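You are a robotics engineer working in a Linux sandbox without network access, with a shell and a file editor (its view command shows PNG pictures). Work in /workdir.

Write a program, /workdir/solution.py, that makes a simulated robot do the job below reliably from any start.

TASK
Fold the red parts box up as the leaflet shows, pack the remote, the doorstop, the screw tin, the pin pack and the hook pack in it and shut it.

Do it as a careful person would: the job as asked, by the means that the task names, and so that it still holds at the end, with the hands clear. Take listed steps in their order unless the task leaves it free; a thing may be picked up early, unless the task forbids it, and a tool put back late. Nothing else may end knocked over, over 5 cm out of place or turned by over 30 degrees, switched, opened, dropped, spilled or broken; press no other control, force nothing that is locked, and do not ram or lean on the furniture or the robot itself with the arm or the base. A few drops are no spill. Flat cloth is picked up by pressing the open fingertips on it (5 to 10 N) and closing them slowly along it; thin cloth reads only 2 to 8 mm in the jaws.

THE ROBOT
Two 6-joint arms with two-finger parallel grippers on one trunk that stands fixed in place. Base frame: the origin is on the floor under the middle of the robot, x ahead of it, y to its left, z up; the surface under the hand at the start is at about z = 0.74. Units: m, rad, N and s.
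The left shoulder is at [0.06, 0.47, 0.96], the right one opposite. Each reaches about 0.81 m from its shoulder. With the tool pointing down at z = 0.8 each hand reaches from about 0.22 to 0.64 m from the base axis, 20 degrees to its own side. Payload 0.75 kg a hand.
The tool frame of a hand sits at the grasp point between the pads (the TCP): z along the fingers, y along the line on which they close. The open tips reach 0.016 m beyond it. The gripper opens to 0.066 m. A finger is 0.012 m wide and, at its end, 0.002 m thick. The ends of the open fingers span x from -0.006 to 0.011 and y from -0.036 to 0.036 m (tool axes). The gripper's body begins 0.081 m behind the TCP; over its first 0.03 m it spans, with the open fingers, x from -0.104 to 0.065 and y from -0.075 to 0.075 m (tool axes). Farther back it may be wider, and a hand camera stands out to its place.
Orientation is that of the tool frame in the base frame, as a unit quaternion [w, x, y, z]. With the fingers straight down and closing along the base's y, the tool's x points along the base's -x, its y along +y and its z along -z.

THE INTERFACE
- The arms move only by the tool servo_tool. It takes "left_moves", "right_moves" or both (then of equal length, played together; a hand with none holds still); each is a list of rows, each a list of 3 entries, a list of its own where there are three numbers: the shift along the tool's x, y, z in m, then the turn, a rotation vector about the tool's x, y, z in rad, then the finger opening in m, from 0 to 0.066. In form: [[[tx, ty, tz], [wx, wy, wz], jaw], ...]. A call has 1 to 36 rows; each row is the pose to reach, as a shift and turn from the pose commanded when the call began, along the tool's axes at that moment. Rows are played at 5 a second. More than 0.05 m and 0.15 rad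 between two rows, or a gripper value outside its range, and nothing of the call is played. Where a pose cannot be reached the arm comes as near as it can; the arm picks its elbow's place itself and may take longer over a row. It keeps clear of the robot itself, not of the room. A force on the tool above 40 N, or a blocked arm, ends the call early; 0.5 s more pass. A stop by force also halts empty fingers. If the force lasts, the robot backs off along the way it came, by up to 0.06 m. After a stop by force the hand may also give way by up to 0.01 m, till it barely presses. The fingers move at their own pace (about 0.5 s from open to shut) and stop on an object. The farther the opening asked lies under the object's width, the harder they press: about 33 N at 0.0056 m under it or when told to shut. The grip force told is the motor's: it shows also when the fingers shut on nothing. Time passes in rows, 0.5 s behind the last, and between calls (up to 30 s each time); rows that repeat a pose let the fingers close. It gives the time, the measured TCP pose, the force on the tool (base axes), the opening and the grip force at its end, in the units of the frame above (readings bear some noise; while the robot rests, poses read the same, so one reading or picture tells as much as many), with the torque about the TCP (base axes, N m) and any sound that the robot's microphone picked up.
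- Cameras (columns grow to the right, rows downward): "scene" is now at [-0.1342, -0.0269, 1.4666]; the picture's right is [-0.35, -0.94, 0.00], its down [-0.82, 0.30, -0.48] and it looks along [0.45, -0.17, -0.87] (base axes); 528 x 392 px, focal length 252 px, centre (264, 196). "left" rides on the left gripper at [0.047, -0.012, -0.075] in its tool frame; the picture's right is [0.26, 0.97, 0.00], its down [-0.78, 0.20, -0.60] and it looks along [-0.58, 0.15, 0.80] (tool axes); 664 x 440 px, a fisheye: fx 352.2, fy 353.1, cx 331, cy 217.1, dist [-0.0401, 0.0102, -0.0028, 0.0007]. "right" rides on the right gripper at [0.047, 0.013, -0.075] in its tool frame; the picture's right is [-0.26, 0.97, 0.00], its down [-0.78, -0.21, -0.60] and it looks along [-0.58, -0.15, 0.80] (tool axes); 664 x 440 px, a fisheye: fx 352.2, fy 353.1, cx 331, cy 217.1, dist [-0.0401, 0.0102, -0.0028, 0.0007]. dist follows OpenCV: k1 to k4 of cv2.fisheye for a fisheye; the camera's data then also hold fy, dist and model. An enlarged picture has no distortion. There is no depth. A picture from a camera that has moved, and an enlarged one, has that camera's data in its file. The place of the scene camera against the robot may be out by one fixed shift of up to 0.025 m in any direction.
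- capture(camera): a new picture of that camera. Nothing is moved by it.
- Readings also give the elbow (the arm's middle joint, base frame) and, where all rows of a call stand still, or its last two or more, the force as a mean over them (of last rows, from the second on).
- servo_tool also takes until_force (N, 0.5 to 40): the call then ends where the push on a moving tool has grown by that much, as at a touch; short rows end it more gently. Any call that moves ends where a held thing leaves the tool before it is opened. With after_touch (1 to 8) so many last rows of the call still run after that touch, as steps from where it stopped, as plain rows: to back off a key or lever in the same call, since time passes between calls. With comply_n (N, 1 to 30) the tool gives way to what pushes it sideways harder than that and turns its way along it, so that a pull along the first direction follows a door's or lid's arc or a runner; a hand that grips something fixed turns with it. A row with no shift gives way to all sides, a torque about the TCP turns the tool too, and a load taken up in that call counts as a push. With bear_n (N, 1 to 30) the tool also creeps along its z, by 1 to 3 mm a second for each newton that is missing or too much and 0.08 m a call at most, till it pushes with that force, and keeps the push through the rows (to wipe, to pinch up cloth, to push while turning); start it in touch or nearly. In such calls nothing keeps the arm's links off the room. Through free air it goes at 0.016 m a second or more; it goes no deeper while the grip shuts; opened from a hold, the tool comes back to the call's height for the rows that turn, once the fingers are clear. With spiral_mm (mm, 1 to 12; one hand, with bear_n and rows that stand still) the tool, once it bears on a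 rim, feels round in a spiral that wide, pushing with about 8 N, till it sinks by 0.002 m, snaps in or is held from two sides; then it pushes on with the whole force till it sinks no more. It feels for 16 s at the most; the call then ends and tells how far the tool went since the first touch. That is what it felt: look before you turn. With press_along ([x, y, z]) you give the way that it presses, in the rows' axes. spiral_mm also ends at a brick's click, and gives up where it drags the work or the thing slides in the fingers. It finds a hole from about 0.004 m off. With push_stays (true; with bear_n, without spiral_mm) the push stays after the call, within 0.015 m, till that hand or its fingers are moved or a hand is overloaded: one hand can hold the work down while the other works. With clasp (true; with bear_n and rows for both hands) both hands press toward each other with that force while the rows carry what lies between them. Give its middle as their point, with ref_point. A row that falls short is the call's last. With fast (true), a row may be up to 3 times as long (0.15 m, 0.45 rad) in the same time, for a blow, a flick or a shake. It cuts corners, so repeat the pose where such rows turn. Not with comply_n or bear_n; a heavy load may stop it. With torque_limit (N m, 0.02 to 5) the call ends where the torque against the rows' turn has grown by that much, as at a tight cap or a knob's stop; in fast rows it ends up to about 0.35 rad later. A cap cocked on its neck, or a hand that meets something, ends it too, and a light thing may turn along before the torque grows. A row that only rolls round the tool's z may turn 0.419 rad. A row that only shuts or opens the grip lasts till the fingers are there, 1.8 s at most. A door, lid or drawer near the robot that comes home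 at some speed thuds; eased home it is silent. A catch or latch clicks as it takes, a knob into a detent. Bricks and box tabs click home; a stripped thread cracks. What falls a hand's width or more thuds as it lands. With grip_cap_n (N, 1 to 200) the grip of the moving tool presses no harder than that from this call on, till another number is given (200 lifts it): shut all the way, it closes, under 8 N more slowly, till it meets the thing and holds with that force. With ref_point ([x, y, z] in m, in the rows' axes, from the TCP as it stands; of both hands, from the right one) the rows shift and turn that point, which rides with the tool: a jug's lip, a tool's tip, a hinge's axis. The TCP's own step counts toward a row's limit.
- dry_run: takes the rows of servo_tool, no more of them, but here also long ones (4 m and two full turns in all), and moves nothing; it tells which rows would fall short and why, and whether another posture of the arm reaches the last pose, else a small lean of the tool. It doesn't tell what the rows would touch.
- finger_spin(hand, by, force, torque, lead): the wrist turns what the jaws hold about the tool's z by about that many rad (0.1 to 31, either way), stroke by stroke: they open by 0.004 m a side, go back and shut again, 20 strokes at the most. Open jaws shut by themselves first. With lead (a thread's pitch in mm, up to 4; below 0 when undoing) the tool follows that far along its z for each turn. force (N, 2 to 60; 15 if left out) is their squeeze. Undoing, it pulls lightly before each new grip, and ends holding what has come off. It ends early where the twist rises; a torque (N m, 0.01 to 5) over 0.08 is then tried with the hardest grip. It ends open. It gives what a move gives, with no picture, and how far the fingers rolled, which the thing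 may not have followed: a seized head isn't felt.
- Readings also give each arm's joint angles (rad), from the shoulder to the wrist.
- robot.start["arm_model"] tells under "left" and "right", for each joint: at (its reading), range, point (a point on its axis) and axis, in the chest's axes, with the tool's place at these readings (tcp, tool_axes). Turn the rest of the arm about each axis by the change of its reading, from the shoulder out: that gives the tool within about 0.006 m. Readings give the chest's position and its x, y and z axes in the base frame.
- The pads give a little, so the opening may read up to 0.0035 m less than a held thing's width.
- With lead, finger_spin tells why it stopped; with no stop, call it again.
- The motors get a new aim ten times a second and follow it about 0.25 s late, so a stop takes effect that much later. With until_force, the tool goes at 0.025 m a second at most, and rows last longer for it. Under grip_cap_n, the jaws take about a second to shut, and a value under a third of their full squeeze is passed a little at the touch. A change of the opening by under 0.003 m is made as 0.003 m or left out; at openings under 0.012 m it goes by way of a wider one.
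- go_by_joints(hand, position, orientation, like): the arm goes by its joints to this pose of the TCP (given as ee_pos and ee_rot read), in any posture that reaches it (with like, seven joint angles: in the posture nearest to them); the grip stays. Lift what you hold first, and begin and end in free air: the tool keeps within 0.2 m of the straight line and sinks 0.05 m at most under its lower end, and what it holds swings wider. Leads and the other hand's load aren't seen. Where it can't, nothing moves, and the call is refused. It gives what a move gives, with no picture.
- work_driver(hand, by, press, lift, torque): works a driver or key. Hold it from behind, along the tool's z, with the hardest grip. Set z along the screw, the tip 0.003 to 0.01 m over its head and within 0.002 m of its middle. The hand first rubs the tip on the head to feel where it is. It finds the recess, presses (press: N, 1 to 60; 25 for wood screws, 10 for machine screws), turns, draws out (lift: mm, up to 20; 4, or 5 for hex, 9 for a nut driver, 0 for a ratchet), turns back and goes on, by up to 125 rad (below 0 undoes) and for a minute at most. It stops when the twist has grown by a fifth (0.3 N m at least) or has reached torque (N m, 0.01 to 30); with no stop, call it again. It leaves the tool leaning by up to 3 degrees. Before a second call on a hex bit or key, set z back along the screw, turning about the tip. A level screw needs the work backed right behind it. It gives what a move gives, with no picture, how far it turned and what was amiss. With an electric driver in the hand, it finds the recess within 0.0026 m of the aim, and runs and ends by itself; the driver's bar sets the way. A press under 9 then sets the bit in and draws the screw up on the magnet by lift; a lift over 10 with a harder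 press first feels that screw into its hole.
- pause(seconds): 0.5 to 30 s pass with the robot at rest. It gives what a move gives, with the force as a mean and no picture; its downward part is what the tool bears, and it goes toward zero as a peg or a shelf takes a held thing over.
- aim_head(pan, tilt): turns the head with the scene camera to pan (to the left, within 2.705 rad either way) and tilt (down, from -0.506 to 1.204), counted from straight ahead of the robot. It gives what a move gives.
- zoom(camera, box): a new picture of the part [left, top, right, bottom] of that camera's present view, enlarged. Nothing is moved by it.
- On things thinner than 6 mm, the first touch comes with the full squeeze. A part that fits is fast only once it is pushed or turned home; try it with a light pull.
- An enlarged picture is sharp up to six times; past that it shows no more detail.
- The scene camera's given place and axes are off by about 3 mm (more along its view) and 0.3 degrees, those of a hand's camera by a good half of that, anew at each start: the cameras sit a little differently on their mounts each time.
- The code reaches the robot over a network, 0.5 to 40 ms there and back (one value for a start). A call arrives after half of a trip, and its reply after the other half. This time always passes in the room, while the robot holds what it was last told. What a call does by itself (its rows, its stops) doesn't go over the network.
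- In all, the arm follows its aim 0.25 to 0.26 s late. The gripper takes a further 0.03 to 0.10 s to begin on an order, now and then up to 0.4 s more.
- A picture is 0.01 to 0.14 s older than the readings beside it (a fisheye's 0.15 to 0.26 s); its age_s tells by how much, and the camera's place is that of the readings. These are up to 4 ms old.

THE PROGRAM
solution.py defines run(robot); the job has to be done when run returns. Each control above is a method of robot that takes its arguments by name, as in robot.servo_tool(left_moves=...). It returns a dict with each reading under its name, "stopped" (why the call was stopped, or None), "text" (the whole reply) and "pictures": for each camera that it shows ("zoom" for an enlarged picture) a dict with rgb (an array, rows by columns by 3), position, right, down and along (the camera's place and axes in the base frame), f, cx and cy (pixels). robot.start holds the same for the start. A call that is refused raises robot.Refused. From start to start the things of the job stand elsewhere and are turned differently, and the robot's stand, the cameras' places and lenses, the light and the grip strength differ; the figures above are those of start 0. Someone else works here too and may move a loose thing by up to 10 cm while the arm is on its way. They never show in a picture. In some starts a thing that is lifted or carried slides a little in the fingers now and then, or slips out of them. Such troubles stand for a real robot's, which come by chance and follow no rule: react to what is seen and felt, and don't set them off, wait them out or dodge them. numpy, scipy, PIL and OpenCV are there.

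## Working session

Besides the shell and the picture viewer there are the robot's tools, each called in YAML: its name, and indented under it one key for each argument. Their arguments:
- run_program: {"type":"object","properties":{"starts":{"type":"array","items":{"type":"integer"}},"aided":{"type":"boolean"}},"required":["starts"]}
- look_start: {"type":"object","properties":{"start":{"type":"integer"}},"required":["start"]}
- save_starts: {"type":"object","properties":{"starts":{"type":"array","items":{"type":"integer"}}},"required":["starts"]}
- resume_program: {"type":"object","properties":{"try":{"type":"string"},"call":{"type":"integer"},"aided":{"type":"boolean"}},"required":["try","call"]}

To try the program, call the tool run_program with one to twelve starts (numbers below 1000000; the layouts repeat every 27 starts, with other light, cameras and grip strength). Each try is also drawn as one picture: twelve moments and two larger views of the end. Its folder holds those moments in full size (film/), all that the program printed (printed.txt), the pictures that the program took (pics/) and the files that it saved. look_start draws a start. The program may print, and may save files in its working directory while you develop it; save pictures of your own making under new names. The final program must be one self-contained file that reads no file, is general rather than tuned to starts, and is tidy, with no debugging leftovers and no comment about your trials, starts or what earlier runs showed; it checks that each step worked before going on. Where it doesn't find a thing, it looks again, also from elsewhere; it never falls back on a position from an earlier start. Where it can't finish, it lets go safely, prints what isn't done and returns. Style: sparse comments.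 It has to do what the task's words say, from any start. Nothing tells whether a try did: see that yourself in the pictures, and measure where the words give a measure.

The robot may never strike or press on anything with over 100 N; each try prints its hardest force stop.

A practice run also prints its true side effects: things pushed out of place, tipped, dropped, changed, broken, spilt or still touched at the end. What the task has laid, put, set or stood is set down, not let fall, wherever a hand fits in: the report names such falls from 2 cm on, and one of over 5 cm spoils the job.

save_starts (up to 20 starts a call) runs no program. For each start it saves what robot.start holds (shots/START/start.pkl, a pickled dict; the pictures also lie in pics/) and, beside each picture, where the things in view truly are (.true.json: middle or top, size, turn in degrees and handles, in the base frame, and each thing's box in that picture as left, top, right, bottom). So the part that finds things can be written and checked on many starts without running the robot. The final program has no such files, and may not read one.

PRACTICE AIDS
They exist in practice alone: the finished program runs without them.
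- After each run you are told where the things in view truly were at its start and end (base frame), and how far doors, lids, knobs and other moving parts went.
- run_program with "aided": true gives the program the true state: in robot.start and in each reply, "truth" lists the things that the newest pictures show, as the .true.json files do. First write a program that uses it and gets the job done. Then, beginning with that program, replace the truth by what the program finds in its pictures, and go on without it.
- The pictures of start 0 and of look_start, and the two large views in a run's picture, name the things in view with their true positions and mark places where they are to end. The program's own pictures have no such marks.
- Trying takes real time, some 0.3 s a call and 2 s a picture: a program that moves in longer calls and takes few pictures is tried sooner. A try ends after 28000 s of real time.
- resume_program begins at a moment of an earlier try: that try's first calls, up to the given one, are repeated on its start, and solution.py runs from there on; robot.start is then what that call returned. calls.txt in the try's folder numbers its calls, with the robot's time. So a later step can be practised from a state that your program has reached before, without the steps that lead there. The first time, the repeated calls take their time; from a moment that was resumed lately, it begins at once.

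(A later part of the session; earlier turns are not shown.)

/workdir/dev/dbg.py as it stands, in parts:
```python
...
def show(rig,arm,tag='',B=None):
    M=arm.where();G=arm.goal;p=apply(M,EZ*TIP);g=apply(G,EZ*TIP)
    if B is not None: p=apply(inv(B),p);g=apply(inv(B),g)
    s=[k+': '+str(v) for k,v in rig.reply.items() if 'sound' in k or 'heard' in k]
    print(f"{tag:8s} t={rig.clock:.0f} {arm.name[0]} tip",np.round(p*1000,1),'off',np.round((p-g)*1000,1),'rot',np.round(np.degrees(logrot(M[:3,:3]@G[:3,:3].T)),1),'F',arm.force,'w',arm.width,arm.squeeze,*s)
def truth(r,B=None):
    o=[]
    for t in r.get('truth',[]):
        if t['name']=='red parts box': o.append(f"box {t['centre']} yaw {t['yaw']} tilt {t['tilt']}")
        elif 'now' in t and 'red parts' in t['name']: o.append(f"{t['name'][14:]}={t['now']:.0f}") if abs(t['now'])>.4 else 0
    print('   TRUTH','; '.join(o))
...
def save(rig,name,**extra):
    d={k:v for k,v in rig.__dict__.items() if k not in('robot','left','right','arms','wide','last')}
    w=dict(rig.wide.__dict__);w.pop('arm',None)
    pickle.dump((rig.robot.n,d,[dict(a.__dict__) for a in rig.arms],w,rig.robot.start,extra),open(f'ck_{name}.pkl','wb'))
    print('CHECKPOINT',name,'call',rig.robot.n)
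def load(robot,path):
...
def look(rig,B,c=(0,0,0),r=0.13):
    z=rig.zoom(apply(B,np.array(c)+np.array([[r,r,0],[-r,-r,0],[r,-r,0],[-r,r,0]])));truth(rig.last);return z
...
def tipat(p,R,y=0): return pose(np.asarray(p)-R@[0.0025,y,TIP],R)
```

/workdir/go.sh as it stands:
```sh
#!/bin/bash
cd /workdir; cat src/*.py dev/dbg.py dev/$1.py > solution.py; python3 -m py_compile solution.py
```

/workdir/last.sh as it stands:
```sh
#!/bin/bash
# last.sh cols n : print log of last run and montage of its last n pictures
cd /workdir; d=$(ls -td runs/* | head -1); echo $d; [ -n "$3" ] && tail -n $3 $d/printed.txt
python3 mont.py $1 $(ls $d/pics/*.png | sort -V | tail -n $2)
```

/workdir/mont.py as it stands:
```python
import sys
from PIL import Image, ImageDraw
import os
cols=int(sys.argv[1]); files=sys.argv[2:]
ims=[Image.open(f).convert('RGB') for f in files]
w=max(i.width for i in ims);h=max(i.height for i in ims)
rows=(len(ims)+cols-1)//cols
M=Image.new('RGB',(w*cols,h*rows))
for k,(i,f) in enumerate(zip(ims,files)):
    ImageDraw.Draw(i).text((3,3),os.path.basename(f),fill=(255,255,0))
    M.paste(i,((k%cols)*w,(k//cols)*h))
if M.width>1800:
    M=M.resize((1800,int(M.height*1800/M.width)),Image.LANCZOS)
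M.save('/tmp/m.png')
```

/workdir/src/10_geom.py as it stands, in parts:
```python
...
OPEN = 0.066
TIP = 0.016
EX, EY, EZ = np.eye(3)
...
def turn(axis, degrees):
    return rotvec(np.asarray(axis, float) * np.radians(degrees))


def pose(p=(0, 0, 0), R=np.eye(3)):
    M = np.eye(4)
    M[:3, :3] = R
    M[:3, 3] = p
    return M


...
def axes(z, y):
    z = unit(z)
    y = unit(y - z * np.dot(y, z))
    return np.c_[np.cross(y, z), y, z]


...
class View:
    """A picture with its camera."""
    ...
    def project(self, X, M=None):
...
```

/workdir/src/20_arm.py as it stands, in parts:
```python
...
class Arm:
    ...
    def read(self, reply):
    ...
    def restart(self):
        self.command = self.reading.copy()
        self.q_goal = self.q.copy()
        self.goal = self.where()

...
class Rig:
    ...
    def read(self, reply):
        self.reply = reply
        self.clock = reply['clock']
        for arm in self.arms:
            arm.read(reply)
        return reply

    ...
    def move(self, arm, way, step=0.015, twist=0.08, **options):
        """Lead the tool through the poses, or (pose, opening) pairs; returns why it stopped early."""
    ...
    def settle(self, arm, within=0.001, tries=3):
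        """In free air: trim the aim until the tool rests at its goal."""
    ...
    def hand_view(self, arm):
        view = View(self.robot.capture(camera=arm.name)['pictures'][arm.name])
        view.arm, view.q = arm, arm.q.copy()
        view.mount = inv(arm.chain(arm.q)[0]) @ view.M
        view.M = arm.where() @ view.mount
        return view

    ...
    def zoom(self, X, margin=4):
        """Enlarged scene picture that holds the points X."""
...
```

View /tmp/m.png

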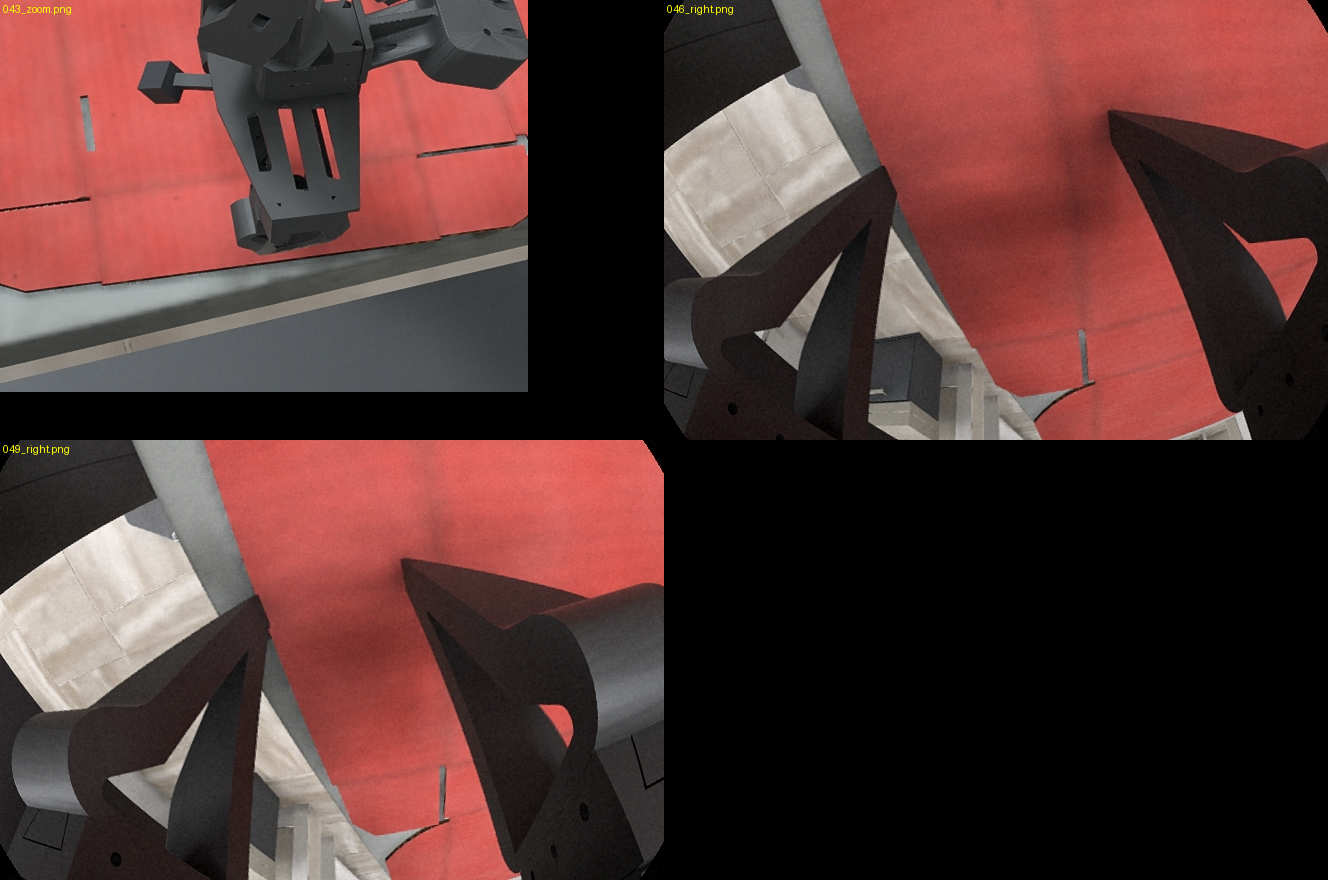

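```bash
cd /workdir; cat > dev/e6.py <<'E'
def run(robot):
    rig,e=load(robot,'/workdir/runs/007_start4/ck_cal.pkl');L,R=rig.arms;B=e['B']
    R0=axes(-EZ,EX)
    def P(tilt,z,x=0,cmd=OPEN): return (B@tipat([x,0.0,z],turn(EY,tilt)@R0),cmd)
    for bear in (0,4,10,18):
        rig.move(R,[P(0,.012),P(0,.012),P(0,.012)],step=.008,grip_cap_n=200);rig.settle(R)
        if bear:
            rig.move(R,[P(0,.004)]+[P(0,.004)]*20,step=.004,bear_n=bear);show(rig,R,f'bear{bear}',B)
        for cap in (2,3,4,6,8,11,15,20):
            kw=dict(bear_n=bear) if bear else {}
            r=rig.read(rig.robot.servo_tool(right_moves=[[[0,0,0],[0,0,0],0.0]]*3,grip_cap_n=cap,**kw));show(rig,R,f'cap{cap}',B)
            if R.width<.05: break
        rig.read(rig.robot.servo_tool(right_moves=[[[0,0,-.02],[0,0,0],0.0]]*3,grip_cap_n=200));R.restart();R.jaw=0
E
./go.sh e6
```

```text
(no output)
```

resume_program:
  try: "007_start4"
  call: 33

```text
start 4: the program ran to its end; ended at 96 s after 33 calls; force stops 0; side effects: none; picture: runs/014_start4/film.png
truly, at the start (base frame, m): red parts box middle [0.404, -0.175, 0.741], turned 174.0 degrees; remote middle [0.368, 0.081, 0.749], turned 91.0 degrees; red parts box inside top [0.404, -0.177, 0.743], turned 174.0 degrees; doorstop middle [0.33, 0.168, 0.751], turned -145.0 degrees; screw tin middle [0.478, 0.163, 0.75], turned -118.0 degrees; pin pack middle [0.584, 0.048, 0.75], turned 72.0 degrees; hook pack middle [0.697, 0.181, 0.75], turned 92.0 degrees; red parts box right side middle [0.277, -0.162, 0.741], turned to 0.0 degrees (shut 90.0, open 0.0); red parts box right front ear middle [0.289, -0.045, 0.741], turned to -0.0 degrees (shut 90.0, open 0.0); red parts box front wall middle [0.416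, -0.057, 0.741], turned to -0.0 degrees (shut 90.0, open 0.0); red parts box right back ear middle [0.265, -0.279, 0.741], turned to 0.0 degrees (shut 90.0, open 0.0); red parts box back wall middle [0.393, -0.293, 0.741], turned to -0.0 degrees (shut 90.0, open 0.0); red parts box wall top middle [0.419, -0.027, 0.741], turned to -0.0 degrees (shut 90.0, open 0.0); red parts box inner wall middle [0.422, 0.002, 0.741], turned to -0.0 degrees (shut 90.0, open 0.0); red parts box left side middle [0.532, -0.188, 0.741], turned to 0.0 degrees (shut 90.0, open 0.0); red parts box left front ear middle [0.544, -0.071, 0.741], turned to -0.0 degrees (shut 90.0, open 0.0)
truly, at the end (base frame, m): red parts box middle [0.469, -0.166, 0.742], turned 171.0 degrees; remote middle [0.368, 0.081, 0.749], turned 91.0 degrees; red parts box inside top [0.469, -0.168, 0.743], turned 171.0 degrees; doorstop middle [0.33, 0.168, 0.751], turned -145.0 degrees; screw tin middle [0.478, 0.163, 0.75], turned -118.0 degrees; pin pack middle [0.584, 0.048, 0.75], turned 72.0 degrees; hook pack middle [0.697, 0.181, 0.75], turned 92.0 degrees; red parts box right side middle [0.342, -0.147, 0.742], turned to 0.0 degrees (shut 90.0, open 0.0); red parts box back wall middle [0.451, -0.283, 0.741], turned to -0.0 degrees (shut 90.0, open 0.0); red parts box right back ear middle [0.325, -0.263, 0.742], turned to 0.1 degrees (shut 90.0, open 0.0); red parts box front wall middle [0.487, -0.049, 0.742], turned to 0.0 degrees (shut 90.0, open 0.0); red parts box right front ear middle [0.36, -0.031, 0.742], turned to 0.1 degrees (shut 90.0, open 0.0); red parts box wall top middle [0.492, -0.02, 0.742], turned to -0.0 degrees (shut 90.0, open 0.0); red parts box left side middle [0.596, -0.186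, 0.742], turned to 0.0 degrees (shut 90.0, open 0.0); red parts box inner wall middle [0.496, 0.009, 0.742], turned to 0.0 degrees (shut 90.0, open 0.0); red parts box left back ear middle [0.578, -0.302, 0.742], turned to 0.0 degrees (shut 90.0, open 0.0)
truly, parts that move: red parts box right side turns from 90 (shut) to 0 (open) degrees: 0 at the start, 0 to 0 on the way, 0 at the end; red parts box right front ear turns from 90 (shut) to 0 (open) degrees: -0 at the start, -0 to 0.1 on the way, 0.1 at the end; red parts box front wall turns from 90 (shut) to 0 (open) degrees: -0 at the start, -0 to -0 on the way, 0 at the end; red parts box right back ear turns from 90 (shut) to 0 (open) degrees: 0 at the start, 0 to 0.1 on the way, 0.1 at the end; red parts box back wall turns from 90 (shut) to 0 (open) degrees: -0 at the start, -0 to -0 on the way, -0 at the end; red parts box wall top turns from 90 (shut) to 0 (open) degrees: -0 at the start, -0 to -0 on the way, -0 at the end; red parts box inner wall turns from 90 (shut) to 0 (open) degrees: -0 at the start, -0 to -0 on the way, 0 at the end; red parts box left side turns from 90 (shut) to 0 (open) degrees: 0 at the start, 0 to 0 on the way, 0 at the end
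cap2     t=42 r tip [-1.8 -4.9  9.6] off [-1.8 -2.4 -2.4] rot [-0.7  0.4 -0.4] F [-0.6 -0.5  0.9] w 0.0 19.7
bear4    t=52 r tip [5.6 2.5 1.7] off [ 5.6  5.  -2.3] rot [ 0.8 -1.1  0.1] F [-4.8 -5.5  8. ] w 0.0661 0.0
cap2     t=57 r tip [5.1 4.  1. ] off [ 5.1  6.5 -3. ] rot [ 1.1 -1.1  0. ] F [-6.2 -3.5 11.3] w 0.0 4.4
bear10   t=67 r tip [ 3.3 -0.7  1.5] off [ 3.3  1.8 -2.5] rot [ 0.4 -0.9  0.5] F [-7.2 -8.5 15.3] w 0.0661 0.1
cap2     t=73 r tip [2.9 0.1 1.6] off [ 2.9  2.6 -2.4] rot [ 0.4 -0.9  0.7] F [-3.6 -3.3 10.9] w 0.0636 1.2
cap3     t=74 r tip [1.6 1.5 1.4] off [ 1.6  4.  -2.6] rot [ 0.4 -0.9  0.7] F [-5.  -3.3 14.1] w 0.0529 2.2
cap4     t=75 r tip [0.7 3.2 1.2] off [ 0.7  5.7 -2.8] rot [ 0.6 -1.   0.6] F [-4.1 -1.5 11.3] w 0.0403 1.0
bear18   t=85 r tip [2.7 0.  1.3] off [ 2.7  2.5 -2.7] rot [ 0.7 -0.5  1. ] F [ -9.5 -10.2  18.9] w 0.0661 1.2
cap2     t=90 r tip [2.8 0.8 1.2] off [ 2.8  3.3 -2.8] rot [ 0.8 -0.6  0.8] F [-3.4 -4.  18.9] w 0.063 2.1
cap3     t=92 r tip [2.9 0.9 1.2] off [ 2.9  3.4 -2.8] rot [ 0.8 -0.7  0.8] F [-5.9 -6.8 20.2] w 0.063 2.6
cap4     t=93 r tip [2.9 1.  1.3] off [ 2.9  3.5 -2.7] rot [ 0.9 -0.7  0.8] F [-7.1 -5.9 18.6] w 0.063 2.4
cap6     t=94 r tip [2.  2.8 1.2] off [ 2.   5.3 -2.8] rot [ 1.  -0.8  0.8] F [-8.5 -6.5 21.4] w 0.0529 2.3
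cap8     t=95 r tip [0.1 4.  1.1] off [ 0.1  6.5 -2.9] rot [ 0.9 -0.7  0.8] F [-8.3 -5.7 19.4] w 0.0414 2.5
```

```bash
cd /workdir; cat >> dev/dbg.py <<'E'
def peek(rig,arm,side=-1,half=60):
    """zoom of the hand camera on a fingertip"""
    v=rig.hand_view(arm) if not hasattr(arm,'tipuv') else None
    if v is not None: arm.mount0=v.mount;arm.tipuv=(v.f,v.c,v.k)
    V=View.__new__(View);V.f,V.c,V.k=arm.tipuv;V.M=arm.mount0
    uv=V.project(np.array([.0025,side*(arm.width/2+.0015),TIP]))
    r=rig.robot.zoom(camera=arm.name,box=[int(uv[0]-half*1.5),int(uv[1]-half),int(uv[0]+half*1.5),int(uv[1]+half)]);truth(r)
E
cat > dev/e5.py <<'E'
def run(robot):
    rig,e=load(robot,'/workdir/runs/007_start4/ck_cal.pkl');L,R=rig.arms;B=e['B']
    R0=axes(-EZ,EX)
    def P(tilt,z,x=-.096,jaw=OPEN,cmd=None): return (B@tipat([x,0.0,z],turn(EY,tilt)@R0,jaw/2+.0015),jaw if cmd is None else cmd)
    rig.move(R,[P(-1,.012)],step=.008);rig.settle(R);show(rig,R,'low',B)
    rig.move(R,[P(-1,-.005)],step=.002);show(rig,R,'touch',B);peek(rig,R)
    R.jaw=0
    rig.move(R,[P(-1,-.005,cmd=0)]*3,grip_cap_n=6);show(rig,R,'pinch',B);peek(rig,R)
    for t in (0,1,2,3,4,7,10,15,25,35):
        rig.move(R,[P(t,-.005,cmd=0)],twist=.015);show(rig,R,f'roll{t}',B);truth(rig.reply)
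        if t in(1,3,7,25): peek(rig,R)
        if R.width<.045: break
E
./go.sh e5
```

```text
(no output)
```

resume_program:
  try: "007_start4"
  call: 33
  aided: true

```text
start 4: the program ran to its end; ended at 47 s after 13 calls; force stops 0; side effects: parts box is still touched; parts box right side is still touched; picture: runs/015_start4/film.png
truly, at the start (base frame, m): red parts box middle [0.404, -0.175, 0.741], turned 174.0 degrees; remote middle [0.368, 0.081, 0.749], turned 91.0 degrees; red parts box inside top [0.404, -0.177, 0.743], turned 174.0 degrees; doorstop middle [0.33, 0.168, 0.751], turned -145.0 degrees; screw tin middle [0.478, 0.163, 0.75], turned -118.0 degrees; pin pack middle [0.584, 0.048, 0.75], turned 72.0 degrees; hook pack middle [0.697, 0.181, 0.75], turned 92.0 degrees; red parts box right side middle [0.277, -0.162, 0.741], turned to 0.0 degrees (shut 90.0, open 0.0); red parts box right front ear middle [0.289, -0.045, 0.741], turned to -0.0 degrees (shut 90.0, open 0.0); red parts box front wall middle [0.416, -0.057, 0.741], turned to -0.0 degrees (shut 90.0, open 0.0); red parts box right back ear middle [0.265, -0.279, 0.741], turned to 0.0 degrees (shut 90.0, open 0.0); red parts box back wall middle [0.393, -0.293, 0.741], turned to -0.0 degrees (shut 90.0, open 0.0); red parts box wall top middle [0.419, -0.027, 0.741], turned to -0.0 degrees (shut 90.0, open 0.0); red parts box inner wall middle [0.422, 0.002, 0.741], turned to -0.0 degrees (shut 90.0, open 0.0); red parts box left side middle [0.532, -0.188, 0.741], turned to 0.0 degrees (shut 90.0, open 0.0); red parts box left front ear middle [0.544, -0.071, 0.741], turned to -0.0 degrees (shut 90.0, open 0.0)
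truly, at the end (base frame, m): red parts box middle [0.396, -0.17, 0.741], turned 175.0 degrees; remote middle [0.368, 0.081, 0.749], turned 91.0 degrees; red parts box inside top [0.396, -0.172, 0.743], turned 175.0 degrees; doorstop middle [0.33, 0.168, 0.751], turned -145.0 degrees; screw tin middle [0.478, 0.163, 0.75], turned -118.0 degrees; pin pack middle [0.584, 0.048, 0.75], turned 72.0 degrees; hook pack middle [0.697, 0.181, 0.75], turned 92.0 degrees; red parts box right side middle [0.269, -0.159, 0.742], turned to 1.2 degrees (shut 90.0, open 0.0); red parts box right front ear middle [0.279, -0.042, 0.742], turned to 0.0 degrees (shut 90.0, open 0.0); red parts box right back ear middle [0.259, -0.276, 0.742], turned to 0.0 degrees (shut 90.0, open 0.0); red parts box front wall middle [0.407, -0.053, 0.742], turned to 0.0 degrees (shut 90.0, open 0.0); red parts box back wall middle [0.386, -0.288, 0.741], turned to 0.0 degrees (shut 90.0, open 0.0); red parts box wall top middle [0.409, -0.023, 0.742], turned to -0.0 degrees (shut 90.0, open 0.0); red parts box inner wall middle [0.412, 0.007, 0.742], turned to -0.0 degrees (shut 90.0, open 0.0); red parts box right lid wing middle [0.259, -0.394, 0.742], turned to 0.0 degrees (shut 90.0, open 0.0); red parts box left side middle [0.524, -0.181, 0.742], turned to 0.0 degrees (shut 90.0, open 0.0)
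truly, parts that move: red parts box right side turns from 90 (shut) to 0 (open) degrees: 0 at the start, 0 to 2.1 on the way, 1.2 at the end; red parts box right front ear turns from 90 (shut) to 0 (open) degrees: -0 at the start, -0 to -0 on the way, 0 at the end; red parts box front wall turns from 90 (shut) to 0 (open) degrees: -0 at the start, -0 to -0 on the way, 0 at the end; red parts box right back ear turns from 90 (shut) to 0 (open) degrees: 0 at the start, 0 to 0 on the way, 0 at the end; red parts box back wall turns from 90 (shut) to 0 (open) degrees: -0 at the start, -0 to -0 on the way, 0 at the end; red parts box wall top turns from 90 (shut) to 0 (open) degrees: -0 at the start, -0 to -0 on the way, -0 at the end; red parts box inner wall turns from 90 (shut) to 0 (open) degrees: -0 at the start, -0 to -0 on the way, -0 at the end; red parts box left side turns from 90 (shut) to 0 (open) degrees: 0 at the start, 0 to 0 on the way, 0 at the end
low      t=33 r tip [-130.2   -2.6   12.1] off [ 0.3 -0.1  0.7] rot [-0.1 -0.1  0.2] F [-4.1 -7.2  2.1] w 0.0661 0.0
touch    t=36 r tip [-129.9   -0.5   -0.1] off [0.6 2.  5.5] rot [-0.1 -0.1 -0.2] F [ -6.4 -10.6  19.3] w 0.0655 0.0
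   TRUTH box [0.405, -0.174, 0.741] yaw 174.0 tilt 0
pinch    t=42 r tip [-126.6    0.8   -0.1] off [3.9 3.3 5.5] rot [ 0.5 -0.4 -0.4] F [-2.2 -5.6 16.1] w 0.0582 3.6
   TRUTH box [0.405, -0.173, 0.741] yaw 174.0 tilt 0
roll0    t=42 r tip [-126.8    0.8    0.3] off [3.7 3.3 5.3] rot [ 0.7 -0.6 -0.5] F [-4.7 -8.6 14.3] w 0.0582 3.6
   TRUTH box [0.405, -0.173, 0.741] yaw 174.0 tilt 0; right side=1
roll1    t=44 r tip [-126.5    1.     1. ] off [4.  3.5 5.4] rot [ 0.5 -0.4 -0.5] F [-5.1 -8.2 17.1] w 0.058 3.8
   TRUTH box [0.405, -0.173, 0.741] yaw 174.0 tilt 0; right side=2
   TRUTH box [0.405, -0.173, 0.741] yaw 174.0 tilt 0; right side=2
roll2    t=45 r tip [-122.7    1.3    1.5] off [7.8 3.8 5.3] rot [ 0.8 -0.5 -0.5] F [-2.9 -6.9 11.5] w 0.0454 0.6
   TRUTH box [0.403, -0.172, 0.741] yaw 174.0 tilt 0; right side=1
roll3    t=46 r tip [-122.6    1.2    1.6] off [7.9 3.7 4.8] rot [ 0.8 -0.4 -0.3] F [ 1.8 -2.7  9.7] w 0.028 1.3
   TRUTH box [0.396, -0.17, 0.741] yaw 175.0 tilt 0; right side=1
   TRUTH box [0.396, -0.17, 0.741] yaw 175.0 tilt 0; right side=1
```

```bash
cd /workdir; ./last.sh 2 4
```

```text
runs/015_start4
```

View /tmp/m.png

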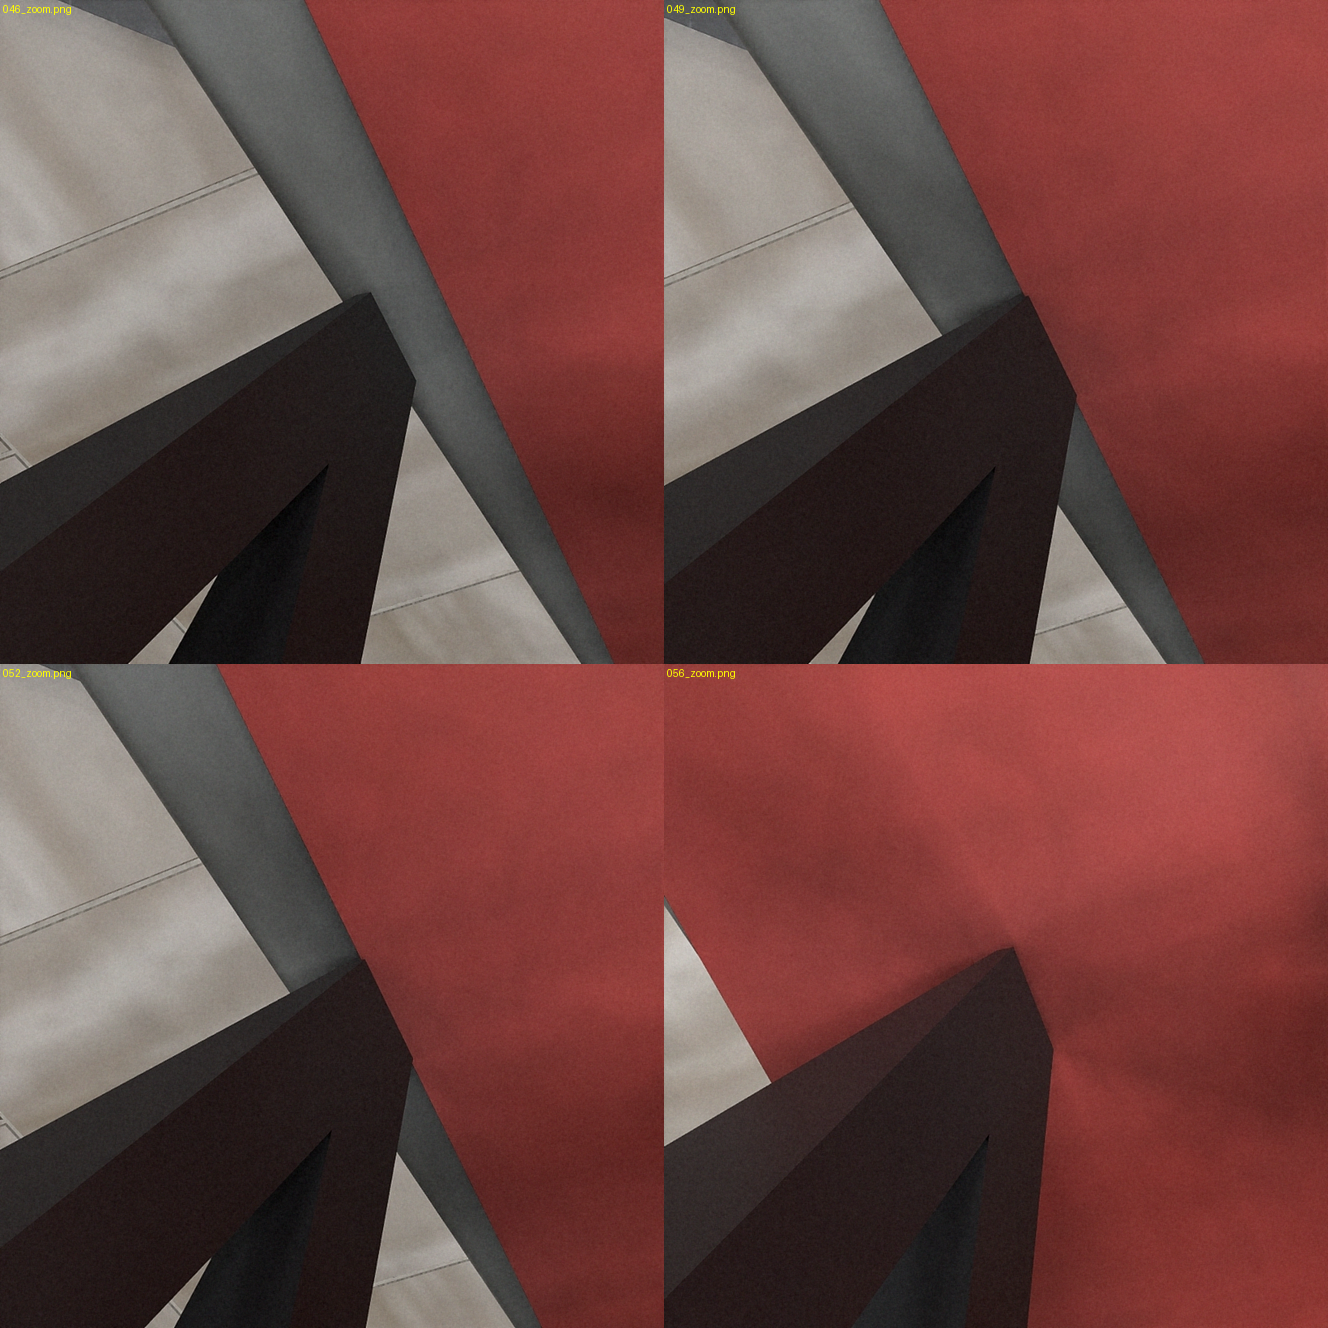

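```bash
cd /workdir; cat > dev/e5.py <<'E'
def run(robot):
    rig,e=load(robot,'/workdir/runs/007_start4/ck_cal.pkl');L,R=rig.arms;B=e['B']
    R0=axes(-EZ,EX)
    def P(tilt,z,x=-.094,jaw=OPEN,cmd=None): return (B@tipat([x,0.0,z],turn(EY,tilt)@R0,jaw/2+.0015),jaw if cmd is None else cmd)
    rig.move(R,[P(-1.8,.012)],step=.008);rig.settle(R);show(rig,R,'low',B)
    rig.move(R,[P(-1.8,-.007)],step=.002);show(rig,R,'touch',B)
    R.jaw=0
    rig.move(R,[P(-1.8,-.007,cmd=0)]*3,grip_cap_n=6);show(rig,R,'pinch',B);truth(rig.reply)
    for t,cap in ((-1,6),(-1,10),(0,10),(0,14),(1,14),(2,14),(3,14),(4,14),(7,14),(10,14),(15,14),(25,14),(35,14)):
        rig.move(R,[P(t,-.007,cmd=0)],twist=.015,grip_cap_n=cap);show(rig,R,f'roll{t}',B);truth(rig.reply)
        if t in(7,25): peek(rig,R)
        if R.width<.045: break
E
./go.sh e5
```

```text
(no output)
```

resume_program:
  try: "007_start4"
  call: 33
  aided: true

```text
start 4: the program ran to its end; ended at 51 s after 15 calls; force stops 0; side effects: parts box right side is still touched; picture: runs/016_start4/film.png
truly, at the start (base frame, m): red parts box middle [0.404, -0.175, 0.741], turned 174.0 degrees; remote middle [0.368, 0.081, 0.749], turned 91.0 degrees; red parts box inside top [0.404, -0.177, 0.743], turned 174.0 degrees; doorstop middle [0.33, 0.168, 0.751], turned -145.0 degrees; screw tin middle [0.478, 0.163, 0.75], turned -118.0 degrees; pin pack middle [0.584, 0.048, 0.75], turned 72.0 degrees; hook pack middle [0.697, 0.181, 0.75], turned 92.0 degrees; red parts box right side middle [0.277, -0.162, 0.741], turned to 0.0 degrees (shut 90.0, open 0.0); red parts box right front ear middle [0.289, -0.045, 0.741], turned to -0.0 degrees (shut 90.0, open 0.0); red parts box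 front wall middle [0.416, -0.057, 0.741], turned to -0.0 degrees (shut 90.0, open 0.0); red parts box right back ear middle [0.265, -0.279, 0.741], turned to 0.0 degrees (shut 90.0, open 0.0); red parts box back wall middle [0.393, -0.293, 0.741], turned to -0.0 degrees (shut 90.0, open 0.0); red parts box wall top middle [0.419, -0.027, 0.741], turned to -0.0 degrees (shut 90.0, open 0.0); red parts box inner wall middle [0.422, 0.002, 0.741], turned to -0.0 degrees (shut 90.0, open 0.0); red parts box left side middle [0.532, -0.188, 0.741], turned to 0.0 degrees (shut 90.0, open 0.0); red parts box left front ear middle [0.544, -0.071, 0.741], turned to -0.0 degrees (shut 90.0, open 0.0)
truly, at the end (base frame, m): red parts box middle [0.4, -0.17, 0.741], turned 175.0 degrees; remote middle [0.368, 0.081, 0.749], turned 91.0 degrees; red parts box inside top [0.4, -0.172, 0.743], turned 175.0 degrees; doorstop middle [0.33, 0.168, 0.751], turned -145.0 degrees; screw tin middle [0.478, 0.163, 0.75], turned -118.0 degrees; pin pack middle [0.584, 0.048, 0.75], turned 72.0 degrees; hook pack middle [0.697, 0.181, 0.75], turned 92.0 degrees; red parts box right side middle [0.272, -0.158, 0.742], turned to 0.0 degrees (shut 90.0, open 0.0); red parts box right back ear middle [0.261, -0.275, 0.742], turned to 0.0 degrees (shut 90.0, open 0.0); red parts box right front ear middle [0.284, -0.041, 0.742], turned to 0.0 degrees (shut 90.0, open 0.0); red parts box back wall middle [0.389, -0.288, 0.741], turned to -0.0 degrees (shut 90.0, open 0.0); red parts box front wall middle [0.411, -0.052, 0.742], turned to 0.0 degrees (shut 90.0, open 0.0); red parts box wall top middle [0.414, -0.023, 0.742], turned to -0.0 degrees (shut 90.0, open 0.0); red parts box inner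 wall middle [0.417, 0.007, 0.742], turned to -0.0 degrees (shut 90.0, open 0.0); red parts box right lid wing middle [0.261, -0.393, 0.742], turned to 0.0 degrees (shut 90.0, open 0.0); red parts box left side middle [0.528, -0.182, 0.742], turned to 0.0 degrees (shut 90.0, open 0.0)
truly, parts that move: red parts box right side turns from 90 (shut) to 0 (open) degrees: 0 at the start, 0 to 9.8 on the way, 0 at the end; red parts box right front ear turns from 90 (shut) to 0 (open) degrees: -0 at the start, -0 to -0 on the way, 0 at the end; red parts box front wall turns from 90 (shut) to 0 (open) degrees: -0 at the start, -0 to -0 on the way, 0 at the end; red parts box right back ear turns from 90 (shut) to 0 (open) degrees: 0 at the start, 0 to 0 on the way, 0 at the end; red parts box back wall turns from 90 (shut) to 0 (open) degrees: -0 at the start, -0 to -0 on the way, -0 at the end; red parts box wall top turns from 90 (shut) to 0 (open) degrees: -0 at the start, -0 to -0 on the way, -0 at the end; red parts box inner wall turns from 90 (shut) to 0 (open) degrees: -0 at the start, -0 to -0 on the way, -0 at the end; red parts box left side turns from 90 (shut) to 0 (open) degrees: 0 at the start, 0 to 0 on the way, 0 at the end
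low      t=32 r tip [-128.7   -3.1   10.9] off [-0.2 -0.6  0. ] rot [ 0.  0. -0.] F [1.6 1.7 3.9] w 0.0661 0.1
touch    t=35 r tip [-127.5   -2.7   -0.5] off [ 1.  -0.2  7.5] rot [ 0.2 -0.3 -0.8] F [-6.5 -9.3 25.1] w 0.0652 0.0
pinch    t=41 r tip [-124.7   -2.1   -0.5] off [3.8 0.4 7.6] rot [ 0.4 -0.6 -0.8] F [-3.3 -6.3 23.4] w 0.0599 6.5
   TRUTH box [0.405, -0.174, 0.741] yaw 174.0 tilt 0
roll-1   t=42 r tip [-124.5   -0.8   -0.2] off [4.  1.7 7.4] rot [ 0.4 -0.5 -0.9] F [ -8.8 -12.7  20.6] w 0.0596 6.5
   TRUTH box [0.406, -0.173, 0.741] yaw 174.0 tilt 0; right side=1
roll-1   t=43 r tip [-124.4   -0.6   -0. ] off [4.1 1.9 7.6] rot [ 0.7 -0.2 -0.9] F [-4.3 -6.6 19.6] w 0.0596 9.8
   TRUTH box [0.406, -0.173, 0.741] yaw 174.0 tilt 0; right side=2
roll0    t=44 r tip [-124.4   -0.5    0.3] off [4.1 2.  7.3] rot [ 0.5 -0.6 -0.9] F [ -7.6 -11.2  19.6] w 0.0594 10.1
   TRUTH box [0.406, -0.173, 0.741] yaw 174.0 tilt 0; right side=2
roll0    t=44 r tip [-124.3   -0.4    0.6] off [4.2 2.1 7.6] rot [ 0.5 -0.2 -0.9] F [ -7.1 -10.1  20.2] w 0.0594 14.9
   TRUTH box [0.406, -0.173, 0.741] yaw 174.0 tilt 0; right side=2
roll1    t=45 r tip [-124.2   -0.3    1.1] off [4.3 2.2 7.5] rot [ 0.5 -0.3 -0.9] F [ -8.3 -11.3  19.7] w 0.0594 14.3
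   TRUTH box [0.406, -0.173, 0.741] yaw 174.0 tilt 0; right side=4
roll2    t=46 r tip [-124.1   -0.1    1.5] off [4.4 2.4 7.3] rot [ 0.4 -0.4 -0.8] F [ -8.2 -11.   20.8] w 0.0594 14.5
   TRUTH box [0.406, -0.172, 0.741] yaw 174.0 tilt 0; right side=4
roll3    t=47 r tip [-124.2   -0.     2.2] off [4.3 2.5 7.4] rot [ 0.5 -0.5 -0.9] F [-8.6 -8.9 18.6] w 0.0594 15.0
   TRUTH box [0.406, -0.172, 0.741] yaw 174.0 tilt 0; right side=6
roll4    t=48 r tip [-124.2    0.1    2.6] off [4.2 2.6 7.2] rot [ 0.3 -0.5 -0.9] F [ -7.5 -10.6  19.8] w 0.0591 14.3
   TRUTH box [0.406, -0.172, 0.741] yaw 174.0 tilt 0; right side=7
roll7    t=50 r tip [-124.1    0.2    4.3] off [4.1 2.7 7.1] rot [ 0.7 -0.7 -1. ] F [-6.4 -9.  16.7] w 0.0591 14.2
   TRUTH box [0.406, -0.172, 0.741] yaw 174.0 tilt 0; right side=10
   TRUTH box [0.406, -0.172, 0.741] yaw 174.0 tilt 0; right side=10
roll10   t=52 r tip [-120.8    0.7    3.4] off [7.2 3.2 4.5] rot [ 0.6 -0.5 -0.5] F [ 1.4 -1.7  7.6] w 0.0238 0.6
   TRUTH box [0.4, -0.17, 0.741] yaw 175.0 tilt 0
```

```bash
cd /workdir; cat > dev/e5.py <<'E'
def run(robot):
    rig,e=load(robot,'/workdir/runs/007_start4/ck_cal.pkl');L,R=rig.arms;B=e['B']
    R0=axes(-EZ,EX)
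    def P(tilt,z,x=-.094,jaw=OPEN,cmd=None): return (B@tipat([x,0.0,z],turn(EY,tilt)@R0,jaw/2+.0015),jaw if cmd is None else cmd)
    rig.move(R,[P(-1.8,.012)],step=.008);rig.settle(R);show(rig,R,'low',B)
    rig.move(R,[P(-1.8,-.007)],step=.002);show(rig,R,'touch',B)
    R.jaw=0
    rig.move(R,[P(-1.8,-.007,cmd=0)]*3,grip_cap_n=8);show(rig,R,'pinch',B);truth(rig.reply)
    for t in (3,7,12,20,30,40,50):
        rig.move(R,[P(t,-.007,x=-.094,jaw=.063 if t<10 else .059,cmd=0)],twist=.03);show(rig,R,f'roll{t}',B);truth(rig.reply)
        if t in(20,50): peek(rig,R);look(rig,B,(-.08,0,0),.1)
        if R.width<.045: break
    save(rig,'up',B=B)
    rig.move(R,[(R.goal,OPEN)]*4,grip_cap_n=200);truth(rig.reply)
    rig.move(R,[R.goal@pose([0,0,-.05])]);truth(rig.reply);look(rig,B,(-.08,0,0),.1)
    truth(rig.robot.pause(seconds=10))
E
./go.sh e5
```

```text
(no output)
```

resume_program:
  try: "007_start4"
  call: 33
  aided: true

```text
start 4: the program ran to its end; ended at 63 s after 15 calls; force stops 0; side effects: none; picture: runs/017_start4/film.png
truly, at the start (base frame, m): red parts box middle [0.404, -0.175, 0.741], turned 174.0 degrees; remote middle [0.368, 0.081, 0.749], turned 91.0 degrees; red parts box inside top [0.404, -0.177, 0.743], turned 174.0 degrees; doorstop middle [0.33, 0.168, 0.751], turned -145.0 degrees; screw tin middle [0.478, 0.163, 0.75], turned -118.0 degrees; pin pack middle [0.584, 0.048, 0.75], turned 72.0 degrees; hook pack middle [0.697, 0.181, 0.75], turned 92.0 degrees; red parts box right side middle [0.277, -0.162, 0.741], turned to 0.0 degrees (shut 90.0, open 0.0); red parts box right front ear middle [0.289, -0.045, 0.741], turned to -0.0 degrees (shut 90.0, open 0.0); red parts box front wall middle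 [0.416, -0.057, 0.741], turned to -0.0 degrees (shut 90.0, open 0.0); red parts box right back ear middle [0.265, -0.279, 0.741], turned to 0.0 degrees (shut 90.0, open 0.0); red parts box back wall middle [0.393, -0.293, 0.741], turned to -0.0 degrees (shut 90.0, open 0.0); red parts box wall top middle [0.419, -0.027, 0.741], turned to -0.0 degrees (shut 90.0, open 0.0); red parts box inner wall middle [0.422, 0.002, 0.741], turned to -0.0 degrees (shut 90.0, open 0.0); red parts box left side middle [0.532, -0.188, 0.741], turned to 0.0 degrees (shut 90.0, open 0.0); red parts box left front ear middle [0.544, -0.071, 0.741], turned to -0.0 degrees (shut 90.0, open 0.0)
truly, at the end (base frame, m): red parts box middle [0.41, -0.169, 0.742], turned 174.0 degrees; remote middle [0.368, 0.081, 0.749], turned 91.0 degrees; red parts box inside top [0.41, -0.171, 0.743], turned 174.0 degrees; doorstop middle [0.33, 0.168, 0.751], turned -145.0 degrees; screw tin middle [0.478, 0.163, 0.75], turned -118.0 degrees; pin pack middle [0.584, 0.048, 0.75], turned 72.0 degrees; hook pack middle [0.697, 0.181, 0.75], turned 92.0 degrees; red parts box right side middle [0.283, -0.156, 0.745], turned to 7.1 degrees (shut 90.0, open 0.0); red parts box right back ear middle [0.27, -0.273, 0.745], turned to 0.0 degrees (shut 90.0, open 0.0); red parts box right front ear middle [0.295, -0.039, 0.745], turned to 0.0 degrees (shut 90.0, open 0.0); red parts box back wall middle [0.398, -0.287, 0.742], turned to -0.0 degrees (shut 90.0, open 0.0); red parts box front wall middle [0.422, -0.052, 0.742], turned to 0.0 degrees (shut 90.0, open 0.0); red parts box wall top middle [0.425, -0.022, 0.742], turned to -0.0 degrees (shut 90.0, open 0.0); red parts box inner wall middle [0.428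, 0.007, 0.742], turned to -0.0 degrees (shut 90.0, open 0.0); red parts box left side middle [0.537, -0.183, 0.742], turned to 0.0 degrees (shut 90.0, open 0.0); red parts box right lid wing middle [0.268, -0.391, 0.742], turned to 0.0 degrees (shut 90.0, open 0.0)
truly, parts that move: red parts box right side turns from 90 (shut) to 0 (open) degrees: 0 at the start, 0 to 25 on the way, 7.1 at the end; red parts box right front ear turns from 90 (shut) to 0 (open) degrees: -0 at the start, -0 to -0 on the way, 0 at the end; red parts box front wall turns from 90 (shut) to 0 (open) degrees: -0 at the start, -0 to -0 on the way, 0 at the end; red parts box right back ear turns from 90 (shut) to 0 (open) degrees: 0 at the start, 0 to 0 on the way, 0 at the end; red parts box back wall turns from 90 (shut) to 0 (open) degrees: -0 at the start, -0 to -0 on the way, -0 at the end; red parts box wall top turns from 90 (shut) to 0 (open) degrees: -0 at the start, -0 to -0 on the way, -0 at the end; red parts box inner wall turns from 90 (shut) to 0 (open) degrees: -0 at the start, -0 to -0 on the way, -0 at the end; red parts box left side turns from 90 (shut) to 0 (open) degrees: 0 at the start, 0 to 0 on the way, 0 at the end
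low      t=32 r tip [-128.7   -3.1   10.9] off [-0.2 -0.6  0. ] rot [ 0.  0. -0.] F [1.6 1.7 3.9] w 0.0661 0.1
touch    t=35 r tip [-127.5   -2.7   -0.5] off [ 1.  -0.2  7.5] rot [ 0.2 -0.3 -0.8] F [-6.5 -9.3 25.1] w 0.0652 0.0
pinch    t=41 r tip [-124.7   -2.1   -0.5] off [3.8 0.4 7.6] rot [ 0.4 -0.6 -0.8] F [-3.3 -6.3 23.4] w 0.0599 6.5
   TRUTH box [0.405, -0.174, 0.741] yaw 174.0 tilt 0
roll3    t=42 r tip [-124.5   -0.5    2.2] off [2.5 2.  7.5] rot [ 0.5 -0.4 -0.9] F [ -9.  -11.9  19.5] w 0.0594 7.4
   TRUTH box [0.406, -0.173, 0.741] yaw 174.0 tilt 0; right side=6
roll7    t=44 r tip [-124.2   -0.3    4.4] off [2.6 2.2 7.4] rot [ 0.4 -0.3 -0.9] F [-7.8 -9.7 19. ] w 0.0594 6.1
   TRUTH box [0.406, -0.173, 0.741] yaw 174.0 tilt 0; right side=10
roll12   t=45 r tip [-123.2    0.     7.3] off [1.1 2.5 7.8] rot [ 0.5 -0.2 -1. ] F [-10.1 -11.2  21.4] w 0.0591 7.4
   TRUTH box [0.407, -0.172, 0.741] yaw 174.0 tilt 0; right side=16
roll20   t=47 r tip [-121.8    0.5   11.9] off [1.3 3.  8.3] rot [ 0.3 -0.2 -0.9] F [-7.7 -8.6 17.6] w 0.0582 6.6
   TRUTH box [0.407, -0.172, 0.741] yaw 174.0 tilt 0; right side=25
   TRUTH box [0.407, -0.172, 0.741] yaw 174.0 tilt 0; right side=25
   TRUTH box [0.407, -0.172, 0.741] yaw 174.0 tilt 0; right side=25
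roll30   t=49 r tip [-116.5   -0.4   12. ] off [4.4 2.1 3.5] rot [ 0.5 -0.4 -0.1] F [-5.2 -4.9  6.4] w 0.0367 0.1
   TRUTH box [0.403, -0.171, 0.742] yaw 174.0 tilt 0; right side=7
CHECKPOINT up call 44
   TRUTH box [0.408, -0.169, 0.741] yaw 174.0 tilt 0; right side=7
   TRUTH box [0.41, -0.169, 0.742] yaw 174.0 tilt 0; right side=7
   TRUTH box [0.41, -0.169, 0.742] yaw 174.0 tilt 0; right side=7
   TRUTH box [0.41, -0.169, 0.742] yaw 174.0 tilt 0; right side=7
```

```bash
cd /workdir; ls runs/017_start4/pics runs/017_start4/film; ./last.sh 2 4
```

```text
runs/017_start4/film:
00_28s.png
01_28s.png
02_35s.png
03_35s.png
04_41s.png
05_41s.png
06_47s.png
07_47s.png
08_63s.png
09_63s.png
10_63s.png
11_63s.png

runs/017_start4/pics:
051_right.json
051_right.png
052_zoom.json
052_zoom.png
053_zoom.json
053_zoom.png
057_zoom.json
057_zoom.png
runs/017_start4
```

View /tmp/m.png

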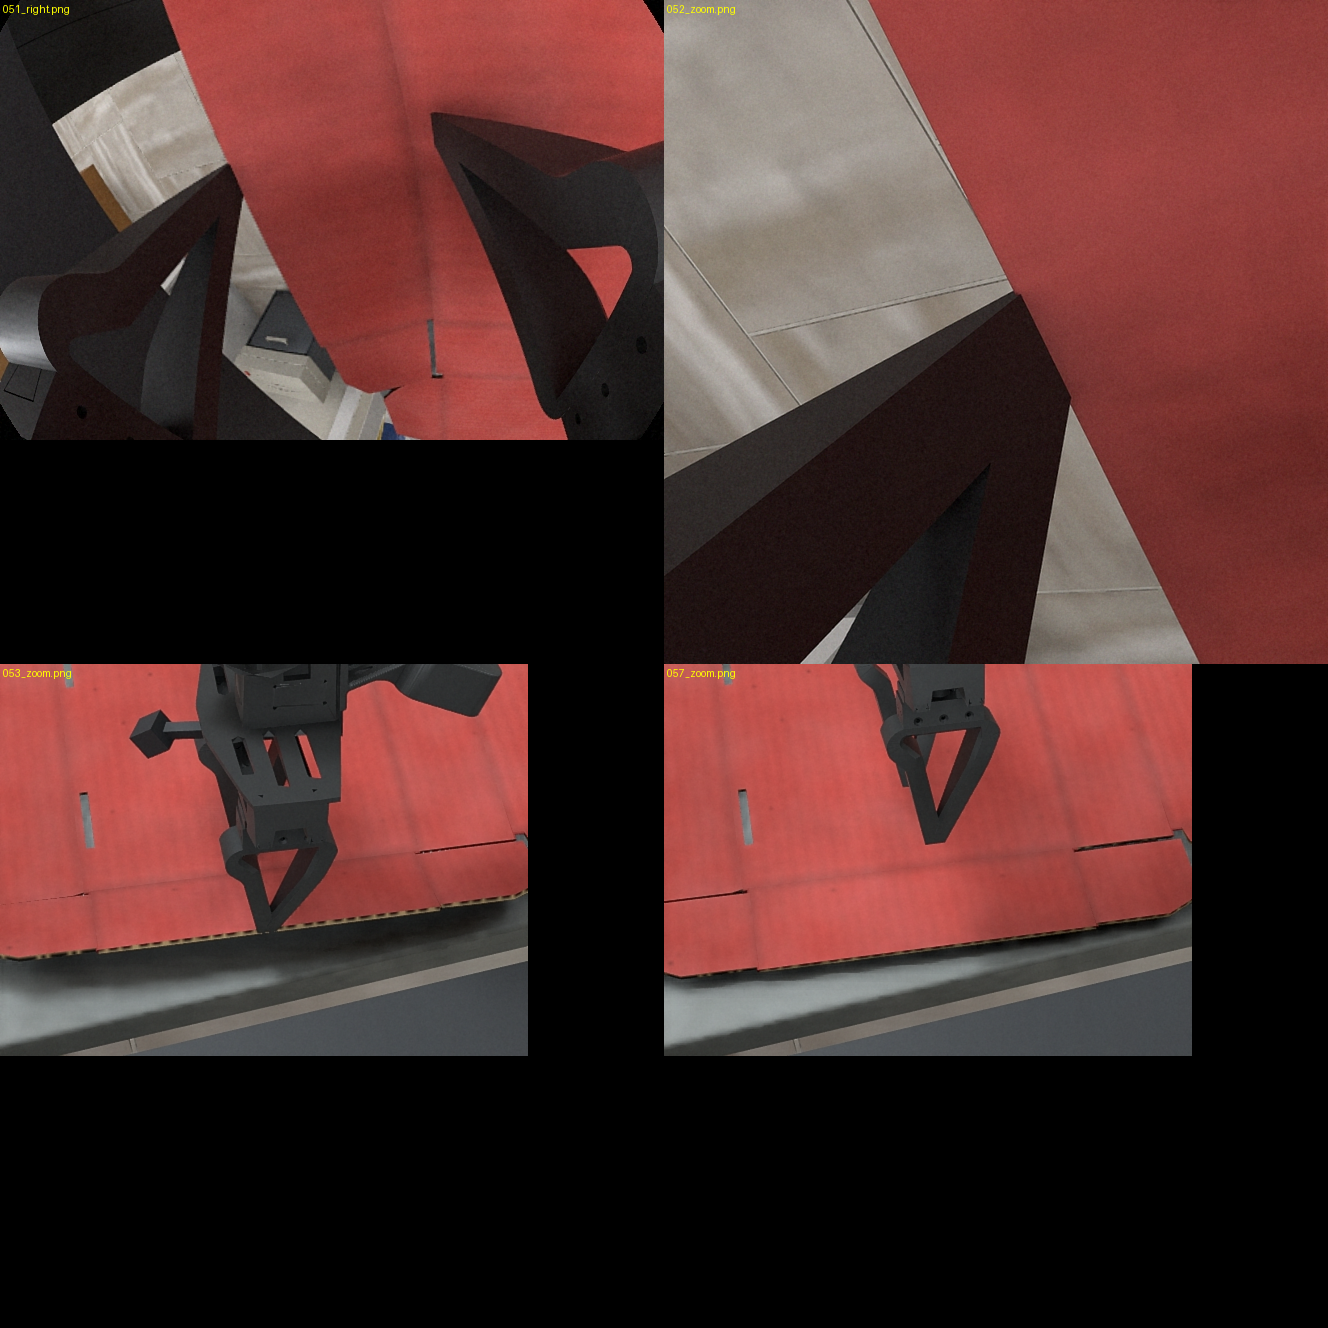

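```bash
cd /workdir; cat > dev/e5.py <<'E'
def run(robot):
    rig,e=load(robot,'/workdir/runs/007_start4/ck_cal.pkl');L,R=rig.arms;B=e['B']
    R0=axes(-EZ,EX)
    def P(tilt,z,x=-.094,jaw=OPEN,cmd=None): return (B@tipat([x,0.0,z],turn(EY,tilt)@R0,jaw/2+.0015),jaw if cmd is None else cmd)
    def S(t): show(rig,R,t,B);truth(rig.reply)
    Z=-.007
    rig.move(R,[P(-1.8,.012)],step=.008);rig.settle(R)
    rig.move(R,[P(-1.8,Z)],step=.002);show(rig,R,'touch',B)
    for top in (24,45):
        R.jaw=0
        rig.move(R,[P(-1.8,Z,jaw=.062,cmd=0)]*3,grip_cap_n=8);S('pinch');w=R.width
        rig.move(R,[P(t,Z,jaw=w-.003*t/45,cmd=0) for t in np.linspace(0,top,12)],twist=.1);S(f'roll{top}')
        R.jaw=OPEN
        rig.move(R,[P(top,Z,jaw=OPEN)]*2,grip_cap_n=200);S('open')
        rig.move(R,[P(-1,Z)]);S('back')
    save(rig,'up',B=B)
    look(rig,B,(-.08,0,0),.1)
    for t,j in ((0,.05),(3,.04),(8,.03),(15,.02),(25,.012)):
        rig.move(R,[P(t,Z,jaw=j)],step=.002,twist=.04);S(f'close{t}')
    look(rig,B,(-.08,0,0),.1)
    rig.move(R,[P(10,Z,jaw=.04)],step=.004);S('open')
    rig.move(R,[P(0,.08,jaw=.04)]);S('lift')
    look(rig,B,(-.08,0,0),.1)
    truth(rig.robot.pause(seconds=20))
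E
./go.sh e5
```

```text
(no output)
```

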